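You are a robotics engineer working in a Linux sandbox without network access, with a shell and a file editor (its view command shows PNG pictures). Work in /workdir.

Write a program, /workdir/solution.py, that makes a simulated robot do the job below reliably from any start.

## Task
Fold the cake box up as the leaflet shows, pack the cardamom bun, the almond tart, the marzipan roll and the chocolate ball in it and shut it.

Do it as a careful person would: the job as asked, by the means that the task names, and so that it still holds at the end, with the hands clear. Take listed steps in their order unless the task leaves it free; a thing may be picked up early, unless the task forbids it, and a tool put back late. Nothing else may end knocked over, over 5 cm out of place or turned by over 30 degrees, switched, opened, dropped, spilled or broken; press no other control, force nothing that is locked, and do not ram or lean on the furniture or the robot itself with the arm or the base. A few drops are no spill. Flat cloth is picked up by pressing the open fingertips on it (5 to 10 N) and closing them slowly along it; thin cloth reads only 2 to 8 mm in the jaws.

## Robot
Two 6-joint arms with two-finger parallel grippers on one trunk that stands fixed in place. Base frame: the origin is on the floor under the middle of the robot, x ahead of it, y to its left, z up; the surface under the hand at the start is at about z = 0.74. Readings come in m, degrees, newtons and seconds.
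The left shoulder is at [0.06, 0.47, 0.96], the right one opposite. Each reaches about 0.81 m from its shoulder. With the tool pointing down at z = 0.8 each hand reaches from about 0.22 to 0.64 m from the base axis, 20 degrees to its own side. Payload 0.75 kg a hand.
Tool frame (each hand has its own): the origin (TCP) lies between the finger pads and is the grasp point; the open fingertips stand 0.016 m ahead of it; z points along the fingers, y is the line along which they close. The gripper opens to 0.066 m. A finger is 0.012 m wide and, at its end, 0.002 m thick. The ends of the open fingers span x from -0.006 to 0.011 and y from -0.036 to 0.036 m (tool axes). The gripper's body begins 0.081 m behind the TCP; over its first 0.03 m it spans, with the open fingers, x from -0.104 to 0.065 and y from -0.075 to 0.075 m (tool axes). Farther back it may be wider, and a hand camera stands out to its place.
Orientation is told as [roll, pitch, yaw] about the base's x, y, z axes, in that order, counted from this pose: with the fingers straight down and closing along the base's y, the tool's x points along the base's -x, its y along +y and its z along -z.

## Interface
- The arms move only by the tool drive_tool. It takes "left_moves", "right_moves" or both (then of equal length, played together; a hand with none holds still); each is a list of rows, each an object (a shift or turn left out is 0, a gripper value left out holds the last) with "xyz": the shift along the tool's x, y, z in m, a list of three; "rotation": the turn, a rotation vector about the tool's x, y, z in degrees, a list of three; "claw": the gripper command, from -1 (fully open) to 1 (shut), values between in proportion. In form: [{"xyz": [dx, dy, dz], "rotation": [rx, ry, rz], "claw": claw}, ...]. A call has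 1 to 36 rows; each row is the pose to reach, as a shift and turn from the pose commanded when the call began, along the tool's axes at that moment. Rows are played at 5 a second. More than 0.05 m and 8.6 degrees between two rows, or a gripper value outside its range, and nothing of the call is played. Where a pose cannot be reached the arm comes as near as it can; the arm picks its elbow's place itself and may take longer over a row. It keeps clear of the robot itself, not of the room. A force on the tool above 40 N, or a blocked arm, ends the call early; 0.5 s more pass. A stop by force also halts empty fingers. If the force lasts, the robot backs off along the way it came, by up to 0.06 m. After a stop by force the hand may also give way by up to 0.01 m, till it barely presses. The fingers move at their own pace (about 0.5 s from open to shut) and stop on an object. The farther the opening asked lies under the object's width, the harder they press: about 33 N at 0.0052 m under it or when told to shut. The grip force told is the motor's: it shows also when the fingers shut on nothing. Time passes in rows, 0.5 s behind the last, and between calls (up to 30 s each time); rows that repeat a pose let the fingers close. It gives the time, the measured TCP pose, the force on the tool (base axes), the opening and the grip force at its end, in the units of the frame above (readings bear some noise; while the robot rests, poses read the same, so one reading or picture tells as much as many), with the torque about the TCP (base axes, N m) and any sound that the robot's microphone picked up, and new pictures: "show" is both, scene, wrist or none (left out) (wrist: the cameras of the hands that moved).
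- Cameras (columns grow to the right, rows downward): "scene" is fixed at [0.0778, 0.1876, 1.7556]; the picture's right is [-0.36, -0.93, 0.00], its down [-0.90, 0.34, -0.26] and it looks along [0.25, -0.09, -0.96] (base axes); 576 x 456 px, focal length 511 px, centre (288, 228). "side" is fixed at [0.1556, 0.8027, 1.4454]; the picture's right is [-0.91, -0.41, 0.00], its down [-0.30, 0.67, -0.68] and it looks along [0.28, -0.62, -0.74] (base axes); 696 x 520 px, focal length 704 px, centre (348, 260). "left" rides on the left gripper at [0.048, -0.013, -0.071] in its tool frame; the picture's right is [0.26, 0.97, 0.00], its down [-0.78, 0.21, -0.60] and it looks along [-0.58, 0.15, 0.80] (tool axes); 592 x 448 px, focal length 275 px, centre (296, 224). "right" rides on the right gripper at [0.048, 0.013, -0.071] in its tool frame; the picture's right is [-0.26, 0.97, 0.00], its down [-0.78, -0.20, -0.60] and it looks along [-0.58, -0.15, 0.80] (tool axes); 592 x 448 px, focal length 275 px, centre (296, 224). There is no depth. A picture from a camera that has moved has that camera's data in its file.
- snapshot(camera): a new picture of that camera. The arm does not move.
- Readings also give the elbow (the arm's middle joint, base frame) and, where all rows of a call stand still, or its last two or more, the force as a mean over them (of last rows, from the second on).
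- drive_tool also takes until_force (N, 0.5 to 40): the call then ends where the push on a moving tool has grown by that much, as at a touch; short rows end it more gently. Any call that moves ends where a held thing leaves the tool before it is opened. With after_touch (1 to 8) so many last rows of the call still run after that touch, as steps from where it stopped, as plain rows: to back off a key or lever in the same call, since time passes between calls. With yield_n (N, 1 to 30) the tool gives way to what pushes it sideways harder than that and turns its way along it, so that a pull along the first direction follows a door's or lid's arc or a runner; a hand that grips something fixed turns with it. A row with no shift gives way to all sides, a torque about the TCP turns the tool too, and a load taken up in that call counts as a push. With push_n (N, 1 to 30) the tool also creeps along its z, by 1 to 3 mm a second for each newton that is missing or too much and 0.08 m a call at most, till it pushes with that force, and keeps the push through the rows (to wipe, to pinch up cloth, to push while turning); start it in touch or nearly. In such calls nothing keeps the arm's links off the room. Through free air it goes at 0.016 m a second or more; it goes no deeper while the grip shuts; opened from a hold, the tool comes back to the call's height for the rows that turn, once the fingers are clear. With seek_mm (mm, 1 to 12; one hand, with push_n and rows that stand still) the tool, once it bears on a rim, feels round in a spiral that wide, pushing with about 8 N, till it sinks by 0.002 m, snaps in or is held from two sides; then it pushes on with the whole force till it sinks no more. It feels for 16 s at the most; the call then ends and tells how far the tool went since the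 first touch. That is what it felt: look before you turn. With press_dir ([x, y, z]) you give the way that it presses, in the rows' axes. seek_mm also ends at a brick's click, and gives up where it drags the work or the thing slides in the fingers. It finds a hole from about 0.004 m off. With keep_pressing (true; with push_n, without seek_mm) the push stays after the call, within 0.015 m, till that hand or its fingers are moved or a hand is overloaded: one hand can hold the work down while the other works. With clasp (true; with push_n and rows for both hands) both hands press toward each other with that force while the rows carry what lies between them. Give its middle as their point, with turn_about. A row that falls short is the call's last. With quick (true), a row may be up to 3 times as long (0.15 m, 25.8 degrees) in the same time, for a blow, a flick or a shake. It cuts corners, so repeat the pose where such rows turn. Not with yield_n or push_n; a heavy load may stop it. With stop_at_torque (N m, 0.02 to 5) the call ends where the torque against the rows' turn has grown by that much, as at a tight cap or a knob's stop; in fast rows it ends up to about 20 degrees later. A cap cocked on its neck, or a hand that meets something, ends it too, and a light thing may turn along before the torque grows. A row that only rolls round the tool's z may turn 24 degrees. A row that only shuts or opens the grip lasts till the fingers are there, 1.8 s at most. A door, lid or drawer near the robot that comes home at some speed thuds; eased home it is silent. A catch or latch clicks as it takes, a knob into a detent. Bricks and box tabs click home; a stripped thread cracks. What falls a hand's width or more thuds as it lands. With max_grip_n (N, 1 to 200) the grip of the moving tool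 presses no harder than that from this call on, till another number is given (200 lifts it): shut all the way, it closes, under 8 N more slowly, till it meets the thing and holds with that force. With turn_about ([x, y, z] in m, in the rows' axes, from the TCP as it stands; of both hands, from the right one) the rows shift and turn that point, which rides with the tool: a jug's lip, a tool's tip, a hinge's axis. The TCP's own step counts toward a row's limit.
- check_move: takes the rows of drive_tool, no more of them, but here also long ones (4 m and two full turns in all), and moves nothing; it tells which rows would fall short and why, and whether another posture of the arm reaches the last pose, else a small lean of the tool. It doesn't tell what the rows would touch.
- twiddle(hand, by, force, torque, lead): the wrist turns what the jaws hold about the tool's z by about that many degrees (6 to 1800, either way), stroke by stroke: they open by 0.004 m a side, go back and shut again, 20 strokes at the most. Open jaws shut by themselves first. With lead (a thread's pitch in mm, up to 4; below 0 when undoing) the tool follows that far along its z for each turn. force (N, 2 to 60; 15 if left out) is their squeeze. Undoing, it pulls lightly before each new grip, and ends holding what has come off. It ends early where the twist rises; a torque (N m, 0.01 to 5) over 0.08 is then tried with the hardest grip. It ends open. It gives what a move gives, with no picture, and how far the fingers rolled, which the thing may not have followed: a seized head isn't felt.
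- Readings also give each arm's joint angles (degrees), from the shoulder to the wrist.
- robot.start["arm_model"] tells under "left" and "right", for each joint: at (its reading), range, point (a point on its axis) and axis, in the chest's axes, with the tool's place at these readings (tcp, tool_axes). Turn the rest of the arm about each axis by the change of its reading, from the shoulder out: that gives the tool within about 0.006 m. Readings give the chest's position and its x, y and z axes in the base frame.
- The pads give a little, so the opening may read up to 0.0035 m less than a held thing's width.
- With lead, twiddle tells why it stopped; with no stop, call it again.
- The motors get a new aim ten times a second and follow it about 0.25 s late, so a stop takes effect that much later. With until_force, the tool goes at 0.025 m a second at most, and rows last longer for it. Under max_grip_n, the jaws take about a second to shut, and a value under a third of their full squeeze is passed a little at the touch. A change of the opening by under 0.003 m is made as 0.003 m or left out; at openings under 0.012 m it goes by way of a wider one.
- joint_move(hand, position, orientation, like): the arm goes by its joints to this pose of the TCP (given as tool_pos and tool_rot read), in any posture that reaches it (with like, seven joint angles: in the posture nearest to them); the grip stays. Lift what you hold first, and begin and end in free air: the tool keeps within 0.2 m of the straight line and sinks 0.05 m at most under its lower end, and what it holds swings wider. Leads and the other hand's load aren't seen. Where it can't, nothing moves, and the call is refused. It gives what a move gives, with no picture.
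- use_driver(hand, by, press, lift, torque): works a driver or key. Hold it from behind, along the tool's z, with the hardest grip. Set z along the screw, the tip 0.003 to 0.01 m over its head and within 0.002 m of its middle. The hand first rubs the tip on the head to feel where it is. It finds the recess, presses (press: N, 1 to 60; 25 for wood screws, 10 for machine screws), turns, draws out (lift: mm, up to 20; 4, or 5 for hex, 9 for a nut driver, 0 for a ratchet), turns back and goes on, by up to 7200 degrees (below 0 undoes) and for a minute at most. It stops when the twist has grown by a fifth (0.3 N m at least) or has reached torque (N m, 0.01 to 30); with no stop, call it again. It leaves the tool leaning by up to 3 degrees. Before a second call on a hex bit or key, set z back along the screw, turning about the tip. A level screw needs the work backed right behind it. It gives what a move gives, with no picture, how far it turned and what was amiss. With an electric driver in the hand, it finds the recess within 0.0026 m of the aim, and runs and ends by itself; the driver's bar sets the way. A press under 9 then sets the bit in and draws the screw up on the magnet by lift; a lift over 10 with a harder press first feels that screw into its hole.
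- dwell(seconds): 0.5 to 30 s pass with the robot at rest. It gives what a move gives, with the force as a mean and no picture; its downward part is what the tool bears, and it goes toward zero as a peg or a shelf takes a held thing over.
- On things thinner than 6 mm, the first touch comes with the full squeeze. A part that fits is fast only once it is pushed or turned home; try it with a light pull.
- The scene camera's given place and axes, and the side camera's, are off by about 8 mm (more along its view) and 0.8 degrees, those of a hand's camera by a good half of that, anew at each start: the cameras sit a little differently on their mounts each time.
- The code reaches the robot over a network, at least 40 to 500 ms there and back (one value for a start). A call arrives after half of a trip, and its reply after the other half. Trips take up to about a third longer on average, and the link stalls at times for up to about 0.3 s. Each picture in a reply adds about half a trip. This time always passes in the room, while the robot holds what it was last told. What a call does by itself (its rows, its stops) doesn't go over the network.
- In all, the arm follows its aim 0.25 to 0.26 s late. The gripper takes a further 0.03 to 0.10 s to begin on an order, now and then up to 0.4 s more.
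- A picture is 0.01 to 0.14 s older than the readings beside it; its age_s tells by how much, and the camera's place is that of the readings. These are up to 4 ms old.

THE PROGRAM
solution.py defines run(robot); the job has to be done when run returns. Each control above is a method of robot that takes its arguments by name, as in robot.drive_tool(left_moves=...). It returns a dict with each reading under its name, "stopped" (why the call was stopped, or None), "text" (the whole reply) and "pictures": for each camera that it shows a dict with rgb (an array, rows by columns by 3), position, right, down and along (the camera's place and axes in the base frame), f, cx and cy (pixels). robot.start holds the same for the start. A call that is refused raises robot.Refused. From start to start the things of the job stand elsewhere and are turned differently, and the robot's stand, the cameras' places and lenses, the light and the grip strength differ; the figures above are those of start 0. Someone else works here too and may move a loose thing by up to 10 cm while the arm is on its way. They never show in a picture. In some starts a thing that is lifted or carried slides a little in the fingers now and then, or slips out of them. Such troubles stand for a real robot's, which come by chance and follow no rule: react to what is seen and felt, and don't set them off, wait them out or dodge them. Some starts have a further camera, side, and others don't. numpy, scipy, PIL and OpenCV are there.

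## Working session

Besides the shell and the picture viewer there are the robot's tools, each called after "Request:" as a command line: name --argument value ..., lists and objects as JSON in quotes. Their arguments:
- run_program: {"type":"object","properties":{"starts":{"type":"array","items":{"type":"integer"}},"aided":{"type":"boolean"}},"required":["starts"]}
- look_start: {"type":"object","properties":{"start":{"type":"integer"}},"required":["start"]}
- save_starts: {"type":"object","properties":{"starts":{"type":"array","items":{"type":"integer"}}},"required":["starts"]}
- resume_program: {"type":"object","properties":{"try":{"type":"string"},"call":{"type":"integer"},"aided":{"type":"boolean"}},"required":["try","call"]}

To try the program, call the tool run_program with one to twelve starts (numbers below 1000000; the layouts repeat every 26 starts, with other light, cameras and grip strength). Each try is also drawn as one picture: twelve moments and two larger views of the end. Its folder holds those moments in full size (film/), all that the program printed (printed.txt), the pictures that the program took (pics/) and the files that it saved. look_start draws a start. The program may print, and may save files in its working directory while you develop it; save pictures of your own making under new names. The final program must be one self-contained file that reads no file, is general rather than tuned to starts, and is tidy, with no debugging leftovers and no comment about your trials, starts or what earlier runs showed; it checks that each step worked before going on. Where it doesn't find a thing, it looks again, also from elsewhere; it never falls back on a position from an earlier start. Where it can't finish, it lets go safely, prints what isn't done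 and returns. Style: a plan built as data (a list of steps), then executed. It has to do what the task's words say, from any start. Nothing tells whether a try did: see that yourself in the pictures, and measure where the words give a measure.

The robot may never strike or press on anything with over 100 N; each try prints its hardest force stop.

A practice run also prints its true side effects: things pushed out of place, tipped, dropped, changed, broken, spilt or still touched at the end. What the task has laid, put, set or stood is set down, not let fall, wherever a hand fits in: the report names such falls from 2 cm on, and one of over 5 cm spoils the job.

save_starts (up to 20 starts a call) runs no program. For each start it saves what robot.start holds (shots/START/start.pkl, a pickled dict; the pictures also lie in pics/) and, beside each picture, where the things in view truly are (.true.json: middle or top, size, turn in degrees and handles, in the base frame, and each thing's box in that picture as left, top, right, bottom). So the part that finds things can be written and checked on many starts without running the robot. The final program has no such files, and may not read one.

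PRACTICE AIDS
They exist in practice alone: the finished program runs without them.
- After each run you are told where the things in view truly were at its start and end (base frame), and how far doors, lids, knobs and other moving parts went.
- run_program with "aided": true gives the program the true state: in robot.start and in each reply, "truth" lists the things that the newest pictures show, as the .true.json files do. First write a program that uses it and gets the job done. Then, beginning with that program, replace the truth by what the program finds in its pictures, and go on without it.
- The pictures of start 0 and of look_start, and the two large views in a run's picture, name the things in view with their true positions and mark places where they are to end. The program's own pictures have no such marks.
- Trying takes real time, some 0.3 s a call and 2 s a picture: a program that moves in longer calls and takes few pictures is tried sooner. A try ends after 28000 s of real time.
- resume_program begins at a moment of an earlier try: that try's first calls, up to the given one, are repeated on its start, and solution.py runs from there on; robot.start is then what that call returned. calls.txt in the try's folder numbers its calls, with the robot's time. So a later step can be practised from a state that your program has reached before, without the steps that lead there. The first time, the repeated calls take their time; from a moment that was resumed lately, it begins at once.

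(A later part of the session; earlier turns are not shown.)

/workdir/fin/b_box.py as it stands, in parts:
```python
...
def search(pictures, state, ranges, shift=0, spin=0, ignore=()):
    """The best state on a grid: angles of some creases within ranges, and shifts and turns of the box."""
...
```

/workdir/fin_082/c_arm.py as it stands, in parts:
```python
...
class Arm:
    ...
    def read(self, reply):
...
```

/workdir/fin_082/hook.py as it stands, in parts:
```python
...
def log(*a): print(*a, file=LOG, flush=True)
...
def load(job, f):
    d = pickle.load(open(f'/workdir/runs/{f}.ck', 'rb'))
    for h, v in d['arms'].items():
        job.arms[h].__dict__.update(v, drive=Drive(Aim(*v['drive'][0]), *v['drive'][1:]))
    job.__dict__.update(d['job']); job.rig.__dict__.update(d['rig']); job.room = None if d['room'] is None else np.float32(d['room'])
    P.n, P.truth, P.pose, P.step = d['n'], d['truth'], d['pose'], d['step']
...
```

```bash
cd /workdir && awk '/=== STEP 14/{f=1} f' runs/083_start166/log.txt | grep -v "  FIT" | cut -c1-175 | awk '/hold_down/{g=1} g' | head -70; grep -l PEEK runs/*/log.txt | tail -8
```

```text
  1369 land<hold_down l 1551.2 [-4.0 43.6 14.7] e 1.0 -1.4 1.7 / -0.5 -0.3 -0.2 ff 0 0 0 F 1 0 5 b -1 w 0.0 22.6
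  1371 land<hold_down l 1553.0 [-4.7 44.1 3.5] e 0.3 -0.9 0.5 / -0.3 -0.0 -0.2 ff 0 0 0 F -8 7 8 b 1 w 0.0 22.6
  1373 build<hold_down l 1554.5 [-4.3 44.2 2.9] e 0.7 -0.8 -0.1 / 0.6 -1.0 -1.7 ff 0 0 -14 F -3 -3 15 b 12 w 0.0 22.6
  1375 build<hold_down l 1556.0 [-4.2 44.4 2.8] e 0.8 -0.6 -0.2 / 0.9 -1.4 -2.4 ff 0 0 -20 F -3 -5 22 b 22 w 0.0 22.5
  1379 travel<roll_front r 1566.7 [-22.5 -154.6 116.4] e 1.9 1.5 -3.4 / -0.1 -0.3 -0.0 ff 0 0 0 F -2 -6 3 b -0 w 0.0 23.7
  1381 roll_front<lock_front r 1568.6 [-25.4 -157.6 56.5] e -1.0 -1.5 -3.2 / -0.6 -0.1 0.3 ff 0 0 0 F 1 1 5 b -1 w 0.0 24.5
  1383 roll_front<lock_front r 1573.3 [-30.5 -60.7 74.6] e -6.1 -0.8 -7.0 / -1.1 0.3 0.6 ff -0 3 -3 F -8 -19 4 b -3 w 0.0 23.9
  1385 roll_front<lock_front r 1576.0 [-28.8 -48.2 58.5] e -4.1 -2.6 -5.2 / -1.4 -0.3 1.0 ff -0 0 -4 F -8 -13 5 b -1 w 37.2 1.2
  1387 roll_front<lock_front r 1578.7 [-23.7 -43.6 37.0] e 0.8 -5.3 -5.7 / -1.4 -0.2 0.3 ff 0 -0 -4 F -7 -16 5 b -2 w 41.5 0.8
  1389 roll_front<lock_front r 1581.4 [-22.8 -46.1 17.7] e 1.6 -1.5 -1.1 / -0.7 -0.4 0.0 ff 0 -0 -6 F -5 -11 9 b 3 w 34.4 1.4
  1391 roll_front<lock_front r 1583.5 [-23.6 -50.7 11.7] e 0.8 0.4 -5.3 / -0.1 -0.1 -0.0 ff 0 0 0 F -0 1 -2 b -4 w 29.8 4.0
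  1393 roll_front<lock_front r 1585.7 [-24.0 -59.7 8.6] e 0.4 -0.7 -8.3 / -0.5 -0.0 -0.0 ff 0 0 0 F 7 20 0 b 3 w 17.0 10.8
  1395 roll_front<lock_front r 1587.9 [-23.8 -68.0 7.5] e 0.5 -2.2 -9.5 / -0.6 -0.0 -0.0 ff 0 0 0 F 3 9 -5 b 1 w 8.4 17.9
  1397 <genexpr><ease r 1590.0 [-24.3 -65.9 10.7] e 0.1 -1.9 -9.3 / -0.6 -0.0 -0.0 ff 0 0 0 F 9 28 -9 b 3 w 16.1 2.1
  1399 clinch<clinch r 1592.1 [-24.9 -69.0 11.0] e -0.5 -0.1 -9.0 / -0.4 -0.0 0.1 ff 0 0 0 F 9 26 -5 b 6 w 8.1 30.7
  1401 clinch<clinch r 1594.2 [-25.0 -69.1 10.9] e -0.6 -0.3 -9.1 / -0.3 0.2 0.2 ff 0 0 0 F 10 30 -5 b 7 w 8.4 13.4
  1403 build<clinch r 1596.5 [-25.0 -68.9 9.9] e -0.6 -0.3 -0.1 / 0.0 -0.1 0.4 ff 0 0 -16 F -0 3 20 b 23 w 8.7 11.7
  1405 <genexpr><ease r 1598.2 [-25.0 -68.9 9.8] e -0.6 -0.3 -0.2 / 0.0 -0.1 0.4 ff 0 0 0 F -6 -11 8 b 5 w 8.7 12.0
  1407 <genexpr><ease r 1600.7 [-24.1 -65.5 16.8] e 0.3 -1.0 -6.1 / -0.7 0.1 0.2 ff 0 0 0 F 3 10 -8 b -7 w 14.9 1.5
  1409 clinch<clinch r 1602.8 [-24.2 -69.2 17.0] e 0.2 -0.2 -6.0 / -0.4 -0.0 0.2 ff 0 0 0 F 10 28 -2 b 9 w 8.1 31.6
  1411 clinch<clinch r 1604.8 [-24.2 -69.1 17.0] e 0.2 -0.3 -6.0 / -0.3 0.1 0.3 ff 0 0 0 F 9 25 -4 b 7 w 8.4 17.3
  1413 build<clinch r 1607.0 [-24.2 -68.9 15.1] e 0.2 -0.1 -1.0 / 0.1 -0.1 0.4 ff 0 0 -19 F 3 14 22 b 28 w 8.4 14.1
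  1415 <genexpr><ease r 1608.8 [-24.2 -68.8 14.9] e 0.2 -0.0 -1.1 / -0.1 -0.0 0.4 ff 0 0 0 F -6 -12 6 b -1 w 8.4 13.8
  1417 clinch<clinch r 1610.8 [-24.2 -69.3 16.0] e 0.2 -0.4 -7.0 / -0.3 0.1 0.4 ff 0 0 0 F 11 33 -11 b -2 w 8.1 30.7
  1419 clinch<clinch r 1613.0 [-24.3 -69.3 16.5] e 0.1 -0.6 -6.5 / -0.3 0.1 0.4 ff 0 0 0 F 4 13 -13 b -9 w 8.7 11.3
  1421 build<clinch r 1615.2 [-24.7 -69.2 11.0] e -0.3 -0.7 -4.5 / -0.2 -0.1 0.4 ff 0 0 -16 F 1 9 15 b 13 w 9.0 8.7
  1423 build<clinch r 1616.7 [-25.3 -69.1 6.5] e -0.8 -0.8 -9.0 / -0.2 -0.1 0.5 ff 0 0 -22 F 5 24 17 b 20 w 9.3 9.1
  1425 <genexpr><ease r 1618.5 [-25.6 -69.7 5.0] e -1.1 -1.0 -10.5 / -0.3 -0.0 0.5 ff 0 0 0 F -6 -10 -4 b -12 w 8.7 8.2
STOP 1427 stopped in row 12 (right hand): the force on the tool passed its limit
  1427 <genexpr><ease r 1622.5 [-23.5 -85.0 21.2] e 0.0 0.0 0.0 / 0.0 0.0 0.0 ff 0 0 0 F 4 11 1 b 7 w 66.0 0.1
  1429 <genexpr><ease r 1626.4 [-26.6 -42.3 108.6] e -2.1 -2.2 -6.6 / -0.6 0.4 0.2 ff 0 0 0 F -1 -2 -7 b -2 w 65.7 0.0
  1431 <genexpr><ease l 1628.7 [1.0 34.5 120.0] e 6.0 -10.5 27.0 / -2.7 -1.8 0.1 ff 0 0 0 F -2 0 -10 b -3 w 0.0 22.6
  1435 travel<park r 1637.3 [3.8 -464.4 239.9] e -1.5 -1.0 -0.1 / 1.3 -0.0 0.1 ff 0 0 0 F 9 6 4 b 6 w 65.7 0.0
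  1437 travel<look l 1643.3 [6.5 31.4 172.6] e 6.5 -3.6 27.6 / -2.0 -2.4 0.7 ff 0 0 0 F -10 11 -3 b -7 w 65.7 0.0
--- survey<look_at_roll 1439 t1643 334 144 -3 d -2.3 -0.3 0.2 fw44 iw87 f62 rs86 rfe83 rbe80 rw90 ls84 lfe82 lbe81 lw90 
  1441 travel<carry l 1648.1 [99.5 -5.4 99.4] e 5.6 -5.4 17.4 / -1.6 -1.6 0.3 ff 0 0 0 F -13 11 1 b -5 w 39.7 0.1
GLANCE l 1442 t1648 334 144 -3 d -2.2 0.2 0.3 fw44 iw87 f62 rs86 rfe83 rbe80 rw90 ls84 lfe82 lbe81 lw90 
  1444 carry<place l 1650.8 [97.7 -4.7 33.7] e 3.7 -4.7 11.7 / -1.0 -0.7 0.2 ff 0 0 0 F 1 -2 5 b -0 w 39.7 0.1
  1446 carry<place l 1653.0 [95.5 -3.5 27.3] e 1.5 -3.5 5.3 / -0.9 -0.1 0.2 ff 0 0 0 F 2 -2 7 b 2 w 1.9 30.7
  1448 carry<place l 1655.1 [91.6 -4.8 27.5] e 0.2 -4.8 4.5 / -0.9 0.0 0.1 ff 0 0 0 F 12 -11 -5 b 3 w 2.2 19.1
  1450 carry<place l 1657.8 [91.3 -3.8 86.2] e -0.1 -3.8 3.2 / -0.9 0.6 0.0 ff 0 0 0 F 2 -3 -8 b -1 w 40.0 0.0
  1452 travel<look l 1661.2 [8.4 -2.7 126.6] e 2.0 -2.7 6.6 / -1.0 -0.8 0.2 ff 0 0 0 F 9 -12 -4 b 1 w 66.0 0.0
--- carry<place 1454 t1661 362 178 -0 d -2.1 -0.2 0.3 fw44 iw87 f62 rs87 rfe83 rbe80 rw90 ls84 lfe82 lbe81 lw90 
  1456 travel<carry l 1664.9 [-95.4 -0.1 84.9] e 0.6 -0.1 2.9 / 0.1 -0.5 0.5 ff 0 0 0 F 3 -2 3 b -4 w 40.0 0.0
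GLANCE l 1457 t1665 362 178 -0 d -2.1 0.5 0.3 fw44 iw87 f62 rs87 rfe83 rbe80 rw90 ls84 lfe82 lbe81 lw90 
  1459 carry<roll_front l 1667.7 [-94.5 -2.6 26.6] e 1.4 -2.6 4.6 / -0.5 -0.6 0.1 ff 0 0 0 F 2 -4 6 b -0 w 40.0 0.1
  1461 carry<roll_front l 1669.8 [-94.8 -0.7 23.6] e 1.2 -0.7 1.6 / -0.1 -0.4 0.1 ff 0 0 0 F 1 -2 8 b 1 w 2.2 20.6
  1463 carry<roll_front l 1671.3 [-91.0 -0.7 25.3] e 0.4 -0.7 2.3 / -0.1 -0.2 0.0 ff 0 0 0 F -8 10 3 b -6 w 2.2 19.8
  1465 carry<roll_front l 1674.0 [-90.9 -0.1 84.6] e 0.5 -0.1 1.6 / -0.2 -0.0 0.2 ff 0 0 0 F -1 0 -10 b -2 w 40.0 0.0
  1467 travel<look l 1677.2 [-8.2 -3.1 122.3] e -1.8 -3.1 2.3 / -1.1 0.9 -0.2 ff 0 0 0 F -13 10 -0 b -6 w 66.0 0.0
--- carry<roll_front 1469 t1677 363 178 0 d -1.8 -0.2 0.2 fw44 iw87 f62 rs86 rfe83 rbe80 rw90 ls88 lfe85 lbe81 lw90 
  1471 travel<carry l 1680.7 [92.3 -3.2 81.3] e -1.2 -3.2 -0.7 / -0.8 0.7 0.3 ff 0 0 0 F -13 10 1 b -5 w 40.0 0.1
GLANCE l 1472 t1681 363 178 0 d -2.0 -0.2 0.3 fw44 iw87 f62 rs86 rfe83 rbe80 rw90 ls88 lfe85 lbe81 lw90 
  1474 carry<roll_front l 1683.5 [93.7 -0.8 22.6] e 0.2 -0.8 0.6 / -0.3 0.2 0.2 ff 0 0 0 F 4 -3 6 b 2 w 40.0 0.1
  1476 carry<roll_front l 1686.8 [91.2 0.1 19.8] e -2.3 0.1 -2.2 / -0.3 0.4 0.3 ff 0 0 0 F -0 -0 7 b 1 w 2.2 19.1
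  1478 carry<roll_front l 1689.4 [92.6 0.4 24.0] e 1.2 0.4 1.0 / 0.4 0.3 -0.1 ff 0 0 0 F -15 13 3 b -6 w 2.2 19.4
  1480 carry<roll_front l 1692.1 [91.1 1.1 79.8] e -0.3 1.1 -3.2 / 0.8 0.3 -0.0 ff 0 0 0 F -1 2 -8 b -3 w 40.0 0.1
  1482 travel<look l 1695.2 [10.1 0.9 121.0] e 3.7 0.9 1.0 / 0.5 -1.0 -0.3 ff 0 0 0 F 9 -13 -3 b 3 w 66.0 0.0
--- carry<roll_front 1484 t1695 338 111 -5 d -1.4 -0.2 0.3 fw44 iw87 f62 rs87 rfe83 rbe80 rw90 ls88 lfe85 lbe81 lw90 
  1486 travel<land l 1700.8 [-6.9 42.6 85.2] e -1.9 -2.4 2.2 / -0.8 -0.0 0.6 ff 0 0 0 F 11 -7 -5 b 1 w 66.0 0.1
GLANCE l 1487 t1701 338 111 -5 d -1.8 0.0 0.3 fw44 iw87 f62 rs87 rfe83 rbe80 rw90 ls88 lfe85 lbe81 lw90 
  1489 land<hold_down l 1703.8 [-6.2 43.5 15.0] e -1.2 -1.5 2.0 / -0.6 0.1 0.1 ff 0 0 0 F 2 -1 5 b -1 w 0.0 23.0
  1491 land<hold_down l 1705.5 [-6.5 44.8 3.8] e -1.5 -0.2 0.8 / 0.1 0.4 0.3 ff 0 0 0 F -8 7 7 b -1 w 0.0 22.8
  1493 build<hold_down l 1707.2 [-5.1 44.9 2.9] e -0.1 -0.1 -0.1 / 0.6 -1.0 -1.3 ff 0 0 -14 F 1 -3 15 b 14 w 0.0 23.3
  1495 build<hold_down l 1708.7 [-5.6 45.0 2.8] e -0.6 -0.0 -0.2 / 1.0 -1.3 -2.1 ff 0 0 -20 F 1 -5 19 b 20 w 0.0 22.6
  1499 travel<roll_front r 1719.4 [-22.7 -149.2 70.5] e -5.2 -0.3 -5.5 / -0.1 0.8 0.3 ff 0 0 0 F 3 2 5 b 3 w 65.7 0.0
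  1501 roll_front<lock_front r 1721.3 [-26.7 -115.3 22.9] e -1.8 1.2 -3.2 / -0.2 0.3 -0.1 ff 0 0 0 F -5 -11 5 b -0 w 65.7 0.0
  1503 roll_front<lock_front r 1724.7 [-30.7 -81.1 45.1] e -5.6 2.2 -1.3 / 0.2 0.8 -0.0 ff -0 2 0 F -6 -15 2 b -4 w 66.0 0.9
  1505 roll_front<lock_front r 1727.4 [-28.3 -48.1 54.5] e -3.2 -4.5 -6.3 / -1.5 -0.4 0.9 ff 0 -0 -4 F -8 -12 3 b -3 w 39.1 1.2
  1507 roll_front<lock_front r 1729.9 [-25.3 -43.9 36.6] e -0.5 -6.0 -6.2 / -1.5 -0.5 0.0 ff 0 -0 -4 F -8 -16 4 b -3 w 42.2 0.2
runs/078_start48/log.txt
runs/079_start48/log.txt
runs/080_start48/log.txt
runs/081_start48/log.txt
```

```bash
cd /workdir && for d in runs/083* runs/082*; do python3 - $d <<'E'
import sys,re,pickle,glob,os
d=sys.argv[1]; L=open(d+'/log.txt').read()
if '=== STEP 14' not in L: sys.exit()
L=L[L.index('=== STEP 14'):].split('\n'); out=[]; pre=''
for l in L:
    if l.startswith('--- ') and not out: pre=' '.join(re.findall(r' (?:fw|iw|lfe|rfe)\d+',l)); n0=int(l.split()[2]) if l.split()[2].isdigit() else 0
    if ' roll_front<lock_front r' in l or 'clinch r' in l:
        z=re.search(r'\[(\S+) (\S+) (\S+)\]',l); out.append(('c' if 'clinch' in l else '')+f"{float(z[3]):.0f}z{l.split()[-2]}")
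    if 'click' in l: out.append('CLICK')
    if 'look_at_roll' in l and l.startswith('---') or l.startswith('=== end'): break
cks=sorted(int(os.path.basename(f)[:-3]) for f in glob.glob(d+'/*.ck'))
T=pickle.load(open(f'{d}/{n0}.ck','rb'))['truth']
print(d[5:8],d[-3:],pre,'H1 %.0f'%T['cake box wall top']['now'],' '.join(out[5:13]))
E
done; grep PEEK runs/078_start48/log.txt | cut -c1-120 | head -14
```

```text
  PEEK front wall=90.0 wall top=69.6 inner wall=110.5 back wall=-0.1 lid=0.0 lid flap=60.2 tilt 0 333 109 -5
  PEEK front wall=90.0 wall top=69.6 inner wall=110.4 back wall=-0.1 lid=0.0 lid flap=60.2 tilt 0 333 109 -5
  PEEK front wall=89.7 wall top=80.4 inner wall=100.0 back wall=-0.0 lid=0.0 lid flap=60.2 tilt 0 333 109 -5Traceback (most recent call last):
  File "<stdin>", line 12, in <module>
NameError: name 'n0' is not defined
Traceback (most recent call last):
  File "<stdin>", line 12, in <module>
NameError: name 'n0' is not defined
Traceback (most recent call last):
  File "<stdin>", line 12, in <module>
NameError: name 'n0' is not defined
Traceback (most recent call last):
  File "<stdin>", line 12, in <module>
NameError: name 'n0' is not defined
Traceback (most recent call last):
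  File "<stdin>", line 12, in <module>
NameError: name 'n0' is not defined
Traceback (most recent call last):
  File "<stdin>", line 12, in <module>
NameError: name 'n0' is not defined
Traceback (most recent call last):
  File "<stdin>", line 12, in <module>
NameError: name 'n0' is not defined
Traceback (most recent call last):
  File "<stdin>", line 12, in <module>
NameError: name 'n0' is not defined
Traceback (most recent call last):
  File "<stdin>", line 12, in <module>
NameError: name 'n0' is not defined
Traceback (most recent call last):
  File "<stdin>", line 12, in <module>
NameError: name 'n0' is not defined
Traceback (most recent call last):
  File "<stdin>", line 12, in <module>
NameError: name 'n0' is not defined
Traceback (most recent call last):
  File "<stdin>", line 12, in <module>
NameError: name 'n0' is not defined
Traceback (most recent call last):
  File "<stdin>", line 12, in <module>
NameError: name 'n0' is not defined
Traceback (most recent call last):
  File "<stdin>", line 12, in <module>
NameError: name 'n0' is not defined
Traceback (most recent call last):
  File "<stdin>", line 12, in <module>
NameError: name 'n0' is not defined
Traceback (most recent call last):
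  File "<stdin>", line 12, in <module>
NameError: name 'n0' is not defined
Traceback (most recent call last):
  File "<stdin>", line 12, in <module>
NameError: name 'n0' is not defined
Traceback (most recent call last):
  File "<stdin>", line 12, in <module>
NameError: name 'n0' is not defined
Traceback (most recent call last):
  File "<stdin>", line 12, in <module>
NameError: name 'n0' is not defined
Traceback (most recent call last):
  File "<stdin>", line 12, in <module>
NameError: name 'n0' is not defined
Traceback (most recent call last):
  File "<stdin>", line 12, in <module>
NameError: name 'n0' is not defined
Traceback (most recent call last):
  File "<stdin>", line 12, in <module>
NameError: name 'n0' is not defined
Traceback (most recent call last):
  File "<stdin>", line 12, in <module>
NameError: name 'n0' is not defined
```

```bash
cd /workdir && python3 - <<'E' 2>&1 | tail -30
import sys,re,pickle,glob,os
for d in sorted(glob.glob('runs/08[23]*')):
    L=open(d+'/log.txt').read()
    if '=== STEP 14' not in L: continue
    L=L[L.index('=== STEP 14'):].split('\n'); out=[]; pre=''
    for l in L:
        if l.startswith('GLANCE') and not out: pre=''.join(re.findall(r' (?:fw|iw|lfe|rfe)\d+',l)); n0=int(l.split()[2])
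        if ' roll_front<lock_front r' in l or 'clinch r' in l:
            z=re.search(r'\[(\S+) (\S+) (\S+)\]',l); out.append(('c' if 'clinch' in l else '')+f"{float(z[3]):.0f}z{l.split()[-2]}")
        if 'click' in l: out.append('CLICK')
        if 'look_at_roll' in l and l.startswith('---') or l.startswith('=== end'): break
    cks=sorted(int(os.path.basename(f)[:-3]) for f in glob.glob(d+'/*.ck'))
    T=pickle.load(open(f'{d}/{max(c for c in cks if c<=n0)}.ck','rb'))['truth']
    print(d[5:8],d[-3:],pre,'H1 %.0f'%T['cake box wall top']['now'],' '.join(out[5:13]))
E
```

```text
Traceback (most recent call last):
  File "<stdin>", line 13, in <module>
  File "<stdin>", line 13, in <genexpr>
NameError: name 'n0' is not defined. Did you mean: '.0'?
```

```bash
cd /workdir && python3 - <<'E' 2>&1 | tail -30
import sys,re,pickle,glob,os
for d in sorted(glob.glob('runs/08[23]*')):
    L=open(d+'/log.txt').read()
    if '=== STEP 14' not in L: continue
    L=L[L.index('=== STEP 14'):].split('\n'); out=[]; pre=''; n0=int(L[0].split()[-2])
    for l in L:
        if l.startswith('GLANCE') and not out: pre=''.join(re.findall(r' (?:fw|iw|lfe|rfe)\d+',l)); n0=int(l.split()[2])
        if ' roll_front<lock_front r' in l or 'clinch r' in l:
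            z=re.search(r'\[(\S+) (\S+) (\S+)\]',l); out.append(('c' if 'clinch' in l else '')+f"{float(z[3]):.0f}z{l.split()[-2]}")
        if 'click' in l: out.append('CLICK')
        if 'look_at_roll' in l and l.startswith('---') or l.startswith('=== end'): break
    cks=sorted(int(os.path.basename(f)[:-3]) for f in glob.glob(d+'/*.ck'))
    T=pickle.load(open(f'{d}/{max(c for c in cks if c<=n0)}.ck','rb'))['truth']
    print(d[5:8],d[-3:],pre,'H1 %.0f'%T['cake box wall top']['now'],' '.join(out[5:13]))
E
```

```text
082 130  H1 1 8z34.7 6z31.0 3z19.4 3z14.2 c3z8.3 77z0.0 48z0.0 70z36.6
082 133  H1 1 7z34.5 3z31.9 3z21.6 3z8.6 c3z8.7
082 136  H1 1 8z34.3 6z31.7 6z23.6 7z13.8 c7z8.6 CLICK c5z8.7
082 138  H1 6 10z34.4 7z31.1 7z23.0 7z15.4 CLICK c6z8.7
082 142  H1 7 11z34.7 10z30.8 9z24.5 10z19.2 CLICK c9z8.8
082 143  H1 6 10z34.2 8z31.6 8z24.6 8z17.6 CLICK c6z8.7
082 144  H1 1 19z34.3 10z31.9 7z21.3 6z9.5 c6z8.6 c6z8.6 c6z8.6 c6z8.6
082 148  H1 1 11z34.8 6z31.1 3z21.3 3z9.4 c3z8.7 c3z8.7 c3z8.7 c3z8.7
082 150  H1 1 9z34.4 6z31.9 4z18.3 3z8.4 c3z8.4 c3z8.4 c3z8.4 c3z8.4
082 151  H1 1 7z34.3 5z31.7 4z21.3 4z14.5 c4z8.8 c4z8.8 c4z8.8 c4z8.8
082 154  H1 1 7z34.4 4z31.9 4z22.3 4z16.1 c3z8.7 77z0.0 49z0.0 70z36.0
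083 157  H1 1 11z33.8 14z30.4 14z22.4 14z18.6 c15z8.4 c15z8.4 c15z8.4 c15z8.4
083 158  H1 1 11z34.4 13z29.5 14z23.0 14z17.9 c14z8.4 c14z8.4 c14z8.6 c14z8.6
083 160  H1 1 10z33.9 15z30.2 15z22.7 15z18.5 c15z8.1 c15z8.7 c14z8.7 CLICK
083 161  H1 4 11z34.6 14z29.0 14z23.0 15z19.0 c15z8.4 c15z8.6 CLICK c13z8.9
083 163  H1 1 10z34.4 14z30.0 14z23.1 14z19.7 c15z10.6 c15z8.7 CLICK c14z9.0
083 166  H1 4 18z34.4 12z29.8 9z17.0 8z8.4 c11z8.1 c11z8.4 c10z8.7 c17z8.1
083 167  H1 1 10z34.0 14z29.5 16z23.0 16z19.8 c16z8.3 c16z8.8 CLICK c14z8.8
083 171  H1 4 13z34.5 18z28.3 18z22.4 18z20.0 c19z8.5 c19z8.5 c19z8.5 c19z8.5
083 173  H1 3 11z34.3 13z30.4 9z16.8 8z8.2 c12z8.2 c12z8.6 c11z9.0 c10z8.2
083 175  H1 3 11z35.4 13z29.7 14z22.8 14z18.9 c15z8.3 c15z8.5 c14z8.7 c17z8.3
083 179  H1 4 9z34.4 14z29.8 13z23.9 14z20.1 c14z16.4 c14z16.1 c14z15.5 c14z15.2
083 181  H1 2 9z34.2 14z29.7 14z22.8 14z18.6 c15z8.4 c15z8.4 c14z8.4 c14z8.4
```

```bash
cd /workdir && python3 - <<'E' 2>&1 | tail -30
import sys,re,pickle,glob,os
for d in sorted(glob.glob('runs/08[23]*')):
    L=open(d+'/log.txt').read()
    if '=== STEP 14' not in L: continue
    o=[]
    for s in (7,13,14):
        n=int(re.search(rf'=== STEP {s} \D+ (\d+)',L)[1]); cks=sorted(int(os.path.basename(f)[:-3]) for f in glob.glob(d+'/*.ck'))
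        ck=pickle.load(open(f'{d}/{max(c for c in cks if c<=n)}.ck','rb')); T=ck['truth']
        o.append('%.0f+%.0f'%(T['cake box wall top']['now'],T['cake box inner wall']['now']))
    o.append('est %.0f fw %.0f'%(ck['job']['box'][4],T['cake box front wall']['now']))
    S=L[L.index('=== STEP 14'):].split('\n'); w=[]; z=[]
    for l in S:
        if ' roll_front<lock_front r' in l: w.append(l.split()[-2]); z.append(re.search(r'\] e (\S+) (\S+) (\S+)',l).groups()[1:])
    pins=re.findall(r'PIN iw \S+ \S+ \S+=>(\S+)',L)
    print(d[5:8],d[-3:],*o,'w',w[7] if len(w)>7 else '', 'err', ' '.join('/'.join(x) for x in z[1:6]),pins)
E
```

```text
082 130 0+19 -0+19 1+20 est 23 fw 48 w 14.2 err -2.4/-8.0 -3.2/-5.0 -5.7/-6.6 -5.8/-10.8 -1.4/-4.1 ['0.4', '6.3', '19.1']
082 133 -0+15 -0+15 1+17 est 19 fw 48 w 8.6 err -2.9/-7.4 -3.3/-5.4 -6.0/-6.1 -7.1/-11.2 -2.7/-6.5 ['15.0']
082 136 0+11 0+11 1+13 est 15 fw 48 w 13.8 err -3.0/-7.2 -3.4/-3.0 -5.5/-4.7 -7.1/-10.0 -2.2/-3.5 ['0.5', '10.7']
082 138 4+9 4+9 6+11 est 18 fw 47 w 15.4 err -1.5/-5.8 -1.8/-3.6 -4.1/-5.4 -5.8/-8.3 -0.9/-2.6 ['12.8']
082 142 4+8 5+8 7+10 est 19 fw 48 w 19.2 err -0.2/-3.1 -1.0/-2.0 -2.4/-2.4 -3.9/-7.2 1.0/-0.4 ['0.0', '12.0']
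082 143 4+8 5+8 6+10 est 18 fw 46 w 17.6 err -1.7/-6.9 1.6/4.0 -4.5/-4.5 -7.2/-7.9 -1.8/-1.9 ['11.2']
082 144 -0+16 -0+16 1+18 est 20 fw 48 w 9.5 err -0.3/-4.5 -0.8/-1.9 -4.2/-3.4 -1.4/0.5 -0.1/0.0 ['15.5']
082 148 0+16 -0+16 1+18 est 21 fw 46 w 9.4 err -1.5/-5.3 -2.6/-4.1 -5.2/-4.7 -6.0/-7.9 -1.5/-3.6 ['4.6', '16.3']
082 150 -0+15 -0+15 1+17 est 14 fw 48 w 8.4 err -1.0/-5.2 0.0/-2.0 -3.5/-4.2 -5.5/-9.3 -1.2/-3.8 ['14.6']
082 151 -0+14 -0+14 1+16 est 20 fw 48 w 14.5 err -1.5/-5.3 -1.6/-3.2 -4.8/-7.1 -5.0/-11.6 -0.4/-5.2 ['13.8']
082 154 -1+16 -1+16 1+18 est 20 fw 47 w 16.1 err -1.7/-8.2 -2.4/-6.8 -5.4/-6.6 -5.7/-11.2 -1.5/-5.9 ['15.1']
083 157 0+11 -0+11 1+14 est 14 fw 47 w 18.6 err -0.0/-5.2 -2.5/-2.5 -4.6/-5.3 -5.6/-7.7 -0.2/-3.0 ['11.5']
083 158 0+9 -0+9 1+11 est 15 fw 45 w 17.9 err -4.3/-7.0 -3.6/-4.4 -6.4/-4.4 -6.0/-7.4 -1.1/-3.5 ['0.0', '8.8']
083 160 0+8 0+8 1+11 est 14 fw 50 w 18.5 err -1.3/-6.4 3.0/5.2 -3.5/-5.7 -5.6/-8.1 -0.2/-2.1 ['8.6']
083 161 1+12 2+12 4+14 est 17 fw 48 w 19.0 err -2.6/-6.4 -2.4/-4.6 -5.1/-6.1 -5.7/-7.9 0.1/-2.9 ['13.2']
083 163 0+13 0+13 1+15 est 16 fw 47 w 19.7 err -1.9/-7.0 -1.8/-4.2 -3.8/-5.5 -5.2/-8.2 0.8/-2.6 ['12.8']
083 166 2+18 2+17 4+19 est 25 fw 48 w 8.4 err -0.8/-7.0 -2.6/-5.2 -5.3/-5.7 -1.5/-1.1 0.4/-5.3 ['7.7', '19.4']
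083 167 0+11 0+11 1+13 est 16 fw 47 w 19.8 err -2.5/-6.3 -3.3/-4.9 -5.4/-6.3 -6.9/-8.1 -1.6/-2.4 ['10.9']
083 171 2+12 3+12 4+14 est 19 fw 47 w 20.0 err -1.4/-4.7 -1.5/-0.8 -4.5/-3.0 -4.8/-5.9 1.0/0.9 ['4.1', '13.7']
083 173 1+14 1+14 3+16 est 17 fw 48 w 8.2 err -0.9/-5.5 -0.4/-2.2 -4.2/-4.7 -3.6/-7.4 1.6/-4.1 ['0.5', '2.1', '14.3']
083 175 0+10 1+10 3+12 est 17 fw 46 w 18.9 err -3.0/-6.2 -4.0/-5.0 -5.1/-5.4 -6.4/-7.9 -1.0/-3.6 ['10.8']
083 179 1+11 2+11 4+13 est 20 fw 48 w 20.1 err -1.2/-7.6 -0.8/-4.1 -3.9/-5.6 -5.1/-9.3 1.5/-3.4 ['12.0']
083 181 0+13 0+13 2+15 est 17 fw 48 w 18.6 err -1.3/-7.3 -1.8/-3.2 -4.7/-6.4 -6.0/-9.3 -0.1/-2.4 ['0.1', '0.8', '13.2']
```

```bash
cd /workdir && python3 - <<'E' 2>&1 | tail -40
import re,glob
for d in sorted(glob.glob('runs/0[78]*')):
    try: L=open(d+'/log.txt').read().split('\n')
    except: continue
    last={}
    for i,l in enumerate(L):
        m=re.match(r'  \d+ (\S+) ([lr]) .*\] e (\S+ \S+ \S+) .* ff (\S+ \S+ \S+)',l)
        if m: last[m[2]]=m
        if l.startswith('STOP') and '(' in l:
            h=l.split('(')[1][0]; o='l' if h=='r' else 'r'
            if o in last and last[o][4] not in ('0 0 0',):
                n=next((re.match(r'  \d+ (\S+) ([lr]) .*\] e (\S+ \S+ \S+)',x) for x in L[i:] if re.match(rf'  \d+ \S+ {o} ',x)),None)
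                if n: print(d[5:],l[5:10],h,l.split('):')[1][:22],'| other',last[o][1],last[o][4],'-> next',n[1],n[3])
E
```

```text
082_start148 1917  r  the force on the tool | other build<hold_down 0 0 -13 -> next <genexpr><ease 4.5 -7.8 18.3
082_start148 1923  r  the force on the tool | other build<hold_down 0 0 -13 -> next <genexpr><ease 4.5 -7.8 18.3
082_start150 2771  r  the force on the tool | other build<hold_down 0 0 -20 -> next <genexpr><ease 5.2 -16.3 35.0
082_start150 2777  r  the force on the tool | other build<hold_down 0 0 -20 -> next <genexpr><ease 5.2 -16.3 35.0
082_start150 2779  r  the force on the tool | other build<hold_down 0 0 -20 -> next <genexpr><ease 5.2 -16.3 35.0
082_start150 2781  r  the force on the tool | other build<hold_down 0 0 -20 -> next <genexpr><ease 5.2 -16.3 35.0
082_start150 2831  r  the force on the tool | other build<hold_down 0 0 -20 -> next <genexpr><ease 7.9 -5.8 24.5
082_start150 2833  r  the force on the tool | other build<hold_down 0 0 -20 -> next <genexpr><ease 7.9 -5.8 24.5
082_start150 2835  r  the force on the tool | other build<hold_down 0 0 -20 -> next <genexpr><ease 7.9 -5.8 24.5
082_start150 2837  r  the force on the tool | other build<hold_down 0 0 -20 -> next <genexpr><ease 7.9 -5.8 24.5
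082_start150 2839  r  the force on the tool | other build<hold_down 0 0 -20 -> next <genexpr><ease 7.9 -5.8 24.5
082_start150 2845  r  the force on the tool | other build<hold_down 0 0 -20 -> next <genexpr><ease 7.9 -5.8 24.5
082_start151 2223  r  the force on the tool | other build<hold_down 0 0 -16 -> next <genexpr><ease 5.8 -7.0 22.5
082_start151 2275  r  the force on the tool | other build<hold_down 0 0 -20 -> next <genexpr><ease 4.6 -10.3 25.9
082_start154 1502  r  the force on the tool | other build<hold_down 0 0 -14 -> next <genexpr><ease 4.2 -9.1 18.4
082_start154 1504  r  the force on the tool | other build<hold_down 0 0 -14 -> next <genexpr><ease 4.2 -9.1 18.4
082_start154 1506  r  the force on the tool | other build<hold_down 0 0 -14 -> next <genexpr><ease 4.2 -9.1 18.4
082_start154 1508  r  the force on the tool | other build<hold_down 0 0 -14 -> next <genexpr><ease 4.2 -9.1 18.4
082_start154 1514  r  the force on the tool | other build<hold_down 0 0 -14 -> next <genexpr><ease 4.2 -9.1 18.4
082_start154 1524  r  the force on the tool | other build<hold_down 0 0 -14 -> next <genexpr><ease 4.2 -9.1 18.4
082_start154 1578  r  the force on the tool | other build<hold_down 0 0 -20 -> next <genexpr><ease 4.2 -9.3 21.3
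082_start154 1580  r  the force on the tool | other build<hold_down 0 0 -20 -> next <genexpr><ease 4.2 -9.3 21.3
082_start154 1582  r  the force on the tool | other build<hold_down 0 0 -20 -> next <genexpr><ease 4.2 -9.3 21.3
082_start154 1590  r  the force on the tool | other build<hold_down 0 0 -20 -> next <genexpr><ease 4.2 -9.3 21.3
082_start154 1652  r  the force on the tool | other build<hold_down 0 0 -20 -> next <genexpr><ease 2.4 -11.8 24.4
082_start154 1654  r  the force on the tool | other build<hold_down 0 0 -20 -> next <genexpr><ease 2.4 -11.8 24.4
082_start154 1670  r  the force on the tool | other build<hold_down 0 0 -20 -> next <genexpr><ease 2.4 -11.8 24.4
082_start154 1733  r  the force on the tool | other build<hold_down 0 0 -20 -> next <genexpr><ease -1.5 -11.6 16.3
082_start154 1735  r  the force on the tool | other build<hold_down 0 0 -20 -> next <genexpr><ease -1.5 -11.6 16.3
083_start158 1811  l  the force on the tool | other tip_lid_over<shut_lid 0 4 0 -> next tip_lid_over<shut_lid 0.0 0.0 0.0
083_start158 1813  l  the force on the tool | other tip_lid_over<shut_lid 0 4 0 -> next tip_lid_over<shut_lid 0.0 0.0 0.0
083_start166 1427  r  the force on the tool | other build<hold_down 0 0 -20 -> next <genexpr><ease 6.0 -10.5 27.0
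083_start167 79 st r  the force on the tool | other drag<place -2 -0 -8 -> next drag<place 0.0 0.0 0.0
083_start167 985 s r  the force on the tool | other drag<place 3 -2 -8 -> next drag<place 0.0 0.0 0.0
083_start167 3178  r  the held thing left t | other lower<tuck_flap -0 -4 -2 -> next lower<tuck_flap -3.1 -0.6 -3.2
083_start173 1821  r  the force on the tool | other build<hold_down 0 0 -18 -> next <genexpr><ease 5.1 -8.6 26.2
083_start181 2191  l  the force on the tool | other tip_lid_over<shut_lid 0 4 0 -> next tip_lid_over<shut_lid 0.0 0.0 0.0
083_start181 2193  l  the force on the tool | other tip_lid_over<shut_lid 0 4 0 -> next tip_lid_over<shut_lid 0.0 0.0 0.0
083_start181 2201  r  the force on the tool | other lower<tuck_flap -0 -0 -2 -> next lower<tuck_flap 7.9 7.6 6.9
083_start181 2203  r  the force on the tool | other lower<tuck_flap -0 -0 -2 -> next lower<tuck_flap 7.9 7.6 6.9
```

```bash
cd /workdir && python3 - <<'E' 2>&1 | tail -40
import re,glob,numpy as np
M=[]
for d in sorted(glob.glob('runs/083*')):
    L=open(d+'/log.txt').read().split('\n'); best=None
    for i,l in enumerate(L):
        m=re.match(r"  FIT (\d+) \['l', .*match (\S+)",l)
        if m: best=max(float(m[2]),best or 0)
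        if l.startswith('--- ') and ' d ' in l and best is not None:
            e=[abs(float(x)) for x in l.split(' d ')[1].split()[:3]]; M.append(best)
            if best<0.8 or max(e)>7: print(d[-3:],best,l[:150])
            best=None
print(np.percentile(M,[1,5,10,25,50]),len(M))
E
grep -c "has been moved" runs/083*/log.txt; sed -n 1,75p fin/d_find.py
```

```text
181 0.96 --- unseat<lever_up 972 t1057 420 210 -2 d -9.9 -2.8 0.1 f64 rs70 rw84(-4) ls22 
181 0.95 --- unseat<lever_up 1008 t1094 421 210 -2 d -9.3 -2.6 -0.2 f64 rs70 rw84(-5) ls41 
181 0.9 --- unseat<lever_up 1048 t1134 435 208 -3 d -9.8 -2.5 -0.1 f64 rs70 rw84(-5) ls70 
181 0.84 --- unseat<pinch_up 1080 t1165 434 207 -3 d -10.1 -2.9 -0.1 f64 rs70 rw84(-5) ls70 
181 0.86 --- unseat<pinch_up 1122 t1208 432 207 -3 d -9.6 -3.0 0.0 f64 rs70 rw84(-4) ls70 lw11 
181 0.86 --- unseat<lever_up 1160 t1245 437 205 -3 d -9.8 -2.9 0.0 f64 rs70 rw84(-5) ls70 lw22 
181 0.87 --- unseat<lever_up 1198 t1284 440 205 -3 d -9.9 -2.9 -0.0 f64 rs70 rw84(-4) ls70 lw25 
181 0.84 --- unseat<lever_up 1240 t1326 445 204 -3 d -9.9 -2.6 0.0 f64 rs70 rw84(-4) ls70 lw74 
181 0.75 --- carry<place 1255 t1344 424 215 0 d -9.9 -2.8 0.1 f64 rs71 rw84(-5) ls70 lw74 
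181 0.89 --- unseat<fold_over 1298 t1391 432 213 -0 d -10.0 -2.8 0.0 f64 rs71 rw83(-4) ls70 lw80 
181 0.87 --- unseat<fold_over 1339 t1436 438 213 -1 d -10.0 -2.7 0.0 f64 rs71 rw83(-4) ls70 lw72 
181 0.78 --- carry<place 1354 t1452 427 217 0 d -10.1 -2.9 0.1 f64 rs71 rw83(-5) ls69 lw72 
181 0.85 --- unseat<fold_over 1401 t1502 438 214 -0 d -10.4 -2.7 0.1 f64 rs71 rw83(-3) ls69 lw85 
181 0.75 --- carry<place 1416 t1518 424 215 0 d -10.3 -2.8 0.1 f64 rs71 rw83(-5) ls69 lw85 
181 0.78 --- unseat<pinch_up 1446 t1551 425 217 1 d -10.5 -2.5 0.2 f64 rs71 rw83(-5) ls69 lw85 
181 0.73 --- unseat<pinch_up 1496 t1598 425 219 -1 d -10.2 -2.4 0.1 f64 rs71 rw83(-6) ls69 lw85 
181 0.75 --- unseat<pinch_up 1536 t1638 430 223 -3 d -10.3 -2.2 0.1 iw13 f64 rs71 rw83(-6) ls69 lw85 
181 0.78 --- carry<place 1551 t1657 401 219 1 d -10.2 -2.5 0.2 iw13 f64 rs71 rw83(-7) ls69 lw85 
181 0.84 --- unseat<fold_over 1594 t1702 419 219 4 d -9.6 -2.6 -0.1 iw13 f64 rs70 rw83(-6) ls77 lw85 
181 0.98 --- unseat<fold_over 1641 t1751 426 215 2 d -9.8 -2.7 0.0 iw13 f64 rs70 rw83(-6) ls89 lfe-20 lbe-20(+20) lw85 
181 0.93 --- swing_ear<turn_in_ear 1679 t1798 407 193 -2 d -9.5 -2.4 0.1 iw13 f64 rs70 rw83(-6) ls76 lfe-18 lbe72 lw85 
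181 0.98 --- swing_ear<turn_in_ear 1709 t1834 400 195 1 d -10.1 -2.9 0.0 iw13 f64 rs70 rw83(-7) ls74 lfe86 lbe72 lw85 
181 0.88 --- carry<place 1724 t1852 369 220 -0 d -10.0 -2.5 0.0 iw13 f64 rs71 rw83(-8) ls74 lfe86 lbe72 lw85 
181 0.94 --- unseat<fold_over 1765 t1896 362 222 -0 d -10.0 -2.2 0.1 iw13 f64 rs88 rfe-14 rbe-14 rw83(-9) ls74 lfe86 lbe72 lw85 
181 0.92 --- swing_ear<turn_in_ear 1793 t1929 369 219 0 d -10.0 -2.3 0.0 iw13 f64 rs73 rfe-14 rbe80 rw83(-8) ls74 lfe85 lbe72 lw85 
181 0.95 --- swing_ear<turn_in_ear 1823 t1967 376 223 -0 d -10.1 -2.5 -0.1 iw13 f64 rs73 rfe80 rbe79 rw83(-9) ls74 lfe85 lbe71 lw85 
181 0.93 --- survey<wedge_front 1861 t2016 379 223 -0 d -9.6 -2.6 -0.1 fw48 iw17 f64 rs73 rfe80 rbe79 rw83(-9) ls74 lfe86 lbe71 lw85 
181 0.94 --- carry<roll_front 1876 t2032 380 221 -1 d -10.0 -2.5 0.0 fw48 iw17 f64 rs73 rfe80 rbe79 rw83(-9) ls89 lfe86 lbe71 lw85 
181 0.92 --- carry<roll_front 1891 t2050 342 112 -5 d -9.4 -2.3 -0.0 fw46 iw17 f64 rs88 rfe85 rbe79 rw83(-10) ls89 lfe86 lbe71 lw85 
181 0.88 --- survey<look_at_roll 1948 t2127 342 113 -5 d -9.7 -1.8 0.1 fw90 iw179 f64 rs90 rfe90 rbe79 rw83(-10) ls90 lfe90 lbe71 lw85 
181 0.74 --- flatten_ears<run 1983 t2178 342 112 -5 d -9.5 -1.8 -0.0 fw90 iw179 f63 rs90 rfe90 rbe95 rw83(-10) ls90 lfe90 lbe94 lw85 
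181 0.86 --- survey<hoist_lid 2012 t2219 345 115 -5 d -9.3 -2.1 -0.0 fw90 iw179 bw24(-3) f63 rs90 rfe90 rbe95 rw83(-10) ls90 lfe90 lbe94 lw85 
181 0.53 --- survey<push_lid_up 2026 t2245 345 114 -5 d -10.0 -2.1 -0.1 fw90 iw179 bw41(-3) l0(+8) f62(+3) rs90 rfe90 rbe95 rw83(-12) ls90 lfe90 lbe94 lw85 
181 0.73 --- survey<run 2077 t2323 345 114 -5 d -10.2 -2.2 -0.1 fw90 iw179 bw41 l4 f62 rs90 rfe90 rbe95 rw83(-13) ls90 lfe90 lbe93 lw85 
181 0.12 --- find 2238 t2550 366 70 -4 d -13.6 -10.1 0.3 fw90 iw179 bw44(-5) l19(-12) f62 rs89 rfe90 rbe95 rw76(-6) ls90 lfe90 lbe94 lw85 
181 0.81 --- survey<run 2242 t2555 366 70 -4 d -10.5 -2.9 -0.1 fw90 iw179 bw44 l19 f62 rs89 rfe90 rbe95 rw76(-3) ls90 lfe90 lbe94 lw85 
181 0.8 --- survey<run 2246 t2560 366 70 -4 d -10.1 -2.7 -0.1 fw90 iw179 bw44 l19 f62 rs89 rfe90 rbe95 rw76 ls90 lfe90 lbe94 lw85 
181 0.81 --- survey<run 2250 t2562 366 70 -4 d -10.2 -2.6 -0.1 fw90 iw179 bw44 l19 f62 rs89 rfe90 rbe95 rw76 ls90 lfe90 lbe94 lw85 
181 0.81 --- survey<run 2254 t2565 366 70 -4 d -10.2 -2.8 -0.1 fw90 iw179 bw44 l19 f62 rs89 rfe90 rbe95 rw76 ls90 lfe90 lbe94 lw85 
[0.626 0.74  0.78  0.84  0.89 ] 681
runs/083_start157/log.txt:0
runs/083_start158/log.txt:4
runs/083_start160/log.txt:0
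runs/083_start161/log.txt:0
runs/083_start163/log.txt:0
runs/083_start166/log.txt:0
runs/083_start167/log.txt:0
runs/083_start171/log.txt:1
runs/083_start173/log.txt:0
runs/083_start175/log.txt:0
runs/083_start179/log.txt:0
runs/083_start181/log.txt:1


# ---------------------------------------------------------------------------------- calibration

# A calibration is the hand camera's shift and turn on its mount, the joints' offsets and their sag.
CALIBRATION_SPREAD = np.r_[[0.0005] * 3, [0.003] * 3, 0.02, 0.02, 0.02, 0.03, 0.04, 0.06,
                           1e-6, 0.001, 0.001, 0.006, 0.006, 1e-6]


def mount(hand, calibration):
    """The hand camera's place and axes in the tool's frame."""
    s = 1 if hand == 'left' else -1
    axes = unit([[0.256 * s, 0.9667, 0], [-0.7755, 0.2054 * s, -0.597], [-0.5771, 0.1528 * s, 0.8023]]).T
    return [0.04815, -0.01266 * s, -0.07075] + calibration[:3], turn(np.degrees(calibration[3:6])) @ axes


def camera_pose(hand, calibration, q):
    place, axes = forward(hand, q + joint_errors(calibration, q))
    offset, view = mount(hand, calibration)
    return place + axes @ offset, axes @ view


def fit_mount(hand, pictures):
    """How the hand camera sits on its mount, from the outline of the open fingers in its pictures."""
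    edges = (((8.14, 35.12, 16), (7.35, 14.7, -35), np.linspace(0.12, 1, 14)),
             ((8.14, 33, 16), (-9.8, 0, 0), np.linspace(0.2, 0.8, 5)),
             ((-1.66, 33, 16), (-12.25, 3.5, -35), np.linspace(0.12, 1, 14)))
    points, tangents, insides = np.array([
        np.multiply([start + np.multiply(along, share), along, (2, 36, 2)], [1, side, 1]) / 1000
        for side in (1, -1) for start, along, shares in edges for share in shares]).transpose(1, 0, 2)
    greys = [cv2.GaussianBlur(picture.rgb.astype('f4').mean(2), (0, 0), 0.6) for picture in pictures]
    x, spread, camera = np.zeros(6), np.array([0.004, 0.003, 0.006, 0.007, 0.007, 0.007]), pictures[0]
    for reach in (24, 10, 4, 2):
        pixels, normals = edge_pixels(camera, points, tangents, *mount(hand, x))
        normals *= np.sign(((pixels - camera.project(insides, *mount(hand, x))) * normals).sum(1))[:, None]
        steps = np.arange(-reach - 1, reach + 1.01, 0.5)
        tones = np.nan_to_num(np.concatenate([across(grey, pixels, normals, steps) for grey in greys]))
        slope = tones[:, 2:] - tones[:, :-2]
        best = (slope * (tones[:, :-2] < 130)).argmax(1)
        offsets = peak_middles(slope, best, steps[1:-1]).reshape(len(greys), -1)
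        found = (slope[np.arange(len(slope)), best] > 15).reshape(len(greys), -1)

        def misfit(y):
            moved = ((camera.project(points, *mount(hand, y)) - pixels) * normals).sum(1)
            return np.r_[0.5 * y / spread, (moved - offsets)[found]]
        x = least_squares(misfit, x, loss='soft_l1', f_scale=0.5, x_scale=spread).x
    return x


def fit_arms(pictures, state):
    """Calibrations of both arms and the flat blank's state from hand pictures of it; also how many fit."""
    parts = {'left': slice(0, 18), 'right': slice(18, 36)}
    prior = np.r_[np.zeros(36), state[:3]]
    for hand, part in parts.items():
        prior[part][:6] = fit_mount(hand, [picture for picture in pictures if picture.camera == hand])
    x, spread = prior.copy(), np.r_[CALIBRATION_SPREAD, CALIBRATION_SPREAD, 12, 12, 1.5]

    def misfit(y):
        back = turn([0, 0, state[2] - y[38]])
        rows = [(y - prior) / spread]
        for picture, pivot, (place, axes, weights) in sights:
            eye, view = camera_pose(picture.camera, y[parts[picture.camera]], picture.q)
            eye, off = [*state[:2] / 1000, 0] + back @ (eye - [*y[36:38] / 1000, 0]), back @ view @ axes.T
            rows.append(weights @ np.r_[eye - pivot - off @ (place - pivot), np.radians(turn_of(off))])
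        return np.concatenate(rows)

    for doubt in ((0.012, 0.045), (0.005, 0.02), (0.002, 0.008)):
        state, sights = np.r_[x[36:], state[3:]], []
        for picture in pictures:
            picture.place, picture.axes = camera_pose(picture.camera, x[parts[picture.camera]], picture.q)
            pivot = picture.place + 0.1 * picture.axes[:, 2]
            *sight, match = locate_camera(picture, state, pivot, doubt)
            sights += [(picture, pivot, sight)] * int(match > 0.6)
        x = least_squares(misfit, x, loss='cauchy', f_scale=2, x_scale=spread, max_nfev=15).x
    for picture in pictures:
```

```bash
cd /workdir && for d in runs/08[23]*; do echo -n "${d: -3}: "; awk '/=== STEP 3 /{f=1} /=== STEP 4 /{f=0} f' $d/log.txt | grep "^--- unseat" | grep -oE " f[0-9]+(\([-+0-9]+\))?" | tr -d '\n'; echo -n "  | rw";  awk '/=== STEP 2 /{f=1} /=== STEP 3 /{f=0} f' $d/log.txt | grep "^--- unseat" | grep -oE " rw[0-9]+(\([-+0-9]+\))?" | tr -d '\nrw'; echo -n "  | lw";  awk '/=== STEP 5 /{f=1} /=== STEP 6 /{f=0} f' $d/log.txt | grep "^--- unseat" | grep -oE " lw[0-9]+(\([-+0-9]+\))?" | tr -d '\nlw'; echo; done
```

```text
130:  f3 f13 f18 f42  | rw 2 16 30 30(+10) 37(+11) 73(+12)  | lw 15 16 16 38 61 88
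133:  f5 f10(+3) f22 f23 f24 f55  | rw 4 14 15 36 73 80 89  | lw 13 35 73 82 91
136:  f9 f31 f56  | rw 2 3 12 26 33 66 88  | lw 8 29 45 64 83
138:  f12 f33 f62  | rw 16 37 38(+6) 72  | lw 11 32 77 90
139:  f3 f3 f14(+3) f16(+3) f39 f61  | rw 6 6 20 30 80 90  | lw 15 16 16
142:  f14 f35 f63  | rw 3 7 29 76 82 89  | lw 15 35 72 88
143:  f10 f20 f40 f62  | rw 16 36 72 91  | lw 15 32 70 86
144:  f10 f32 f61  | rw 2 15 9 23 31 37 57 71 88  | lw 15 35 67(+5) 81 84
148:  f7 f14 f36 f61  | rw 4 15 27 30 70 90  | lw 11 32 70 88
150:  f9 f13 f14 f14 f18 f21 f39 f62  | rw 3 10 27 74 88  | lw 7 16 19 29 30 45 72 89
151:  f4(+3) f9(+4) f25 f47  | rw 4 17 29 61 90  | lw 14 15 20 21 21 43 71 82 86
154:  f7(+4) f28 f55  | rw 13 26 28 32 77 86  | lw 14 16 36 68 87
157:  f2 f14 f14 f19 f24 f24 f28 f33 f64  | rw 3 23 33 39 74 24(+8) 51 91  | lw 17 18 40 73 88
158:  f15 f20 f43  | rw 5 19 42 88  | lw 8 25 43 76 83
160:  f3 f16 f38 f61  | rw 23 35(-3) 40 73 89  | lw 16 36 78(+4) 85
161:  f14 f36 f62  | rw 17 38 72 90  | lw 15 33 70 88
163:  f2 f15 f26 f59  | rw 20 40 89  | lw 7 19 38 68 85
166:  f12 f18 f40 f63  | rw 20 42 67 91  | lw 18 40 74 90
167:  f7 f9 f11 f25 f42  | rw 3 16 35 71 91  | lw 16 38 69 72 90
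171:  f13 f32 f58  | rw 5 22 27 72 91  | lw 6 18 19 39 64 80 89
173:  f5 f13 f33 f60  | rw 8 16 36 88  | lw 10 31 70 86
175:  f6 f18 f39 f63  | rw 8 9 30 39 72 90  | lw 15 16 17 35 69 80 89
179:  f6 f20 f40 f67  | rw 6 22 43 89  | lw 7 19 40 75 91
181:  f15 f19 f36 f64  | rw 6 13 27 49 84  | lw 11 22 25 74 80 72 85
```

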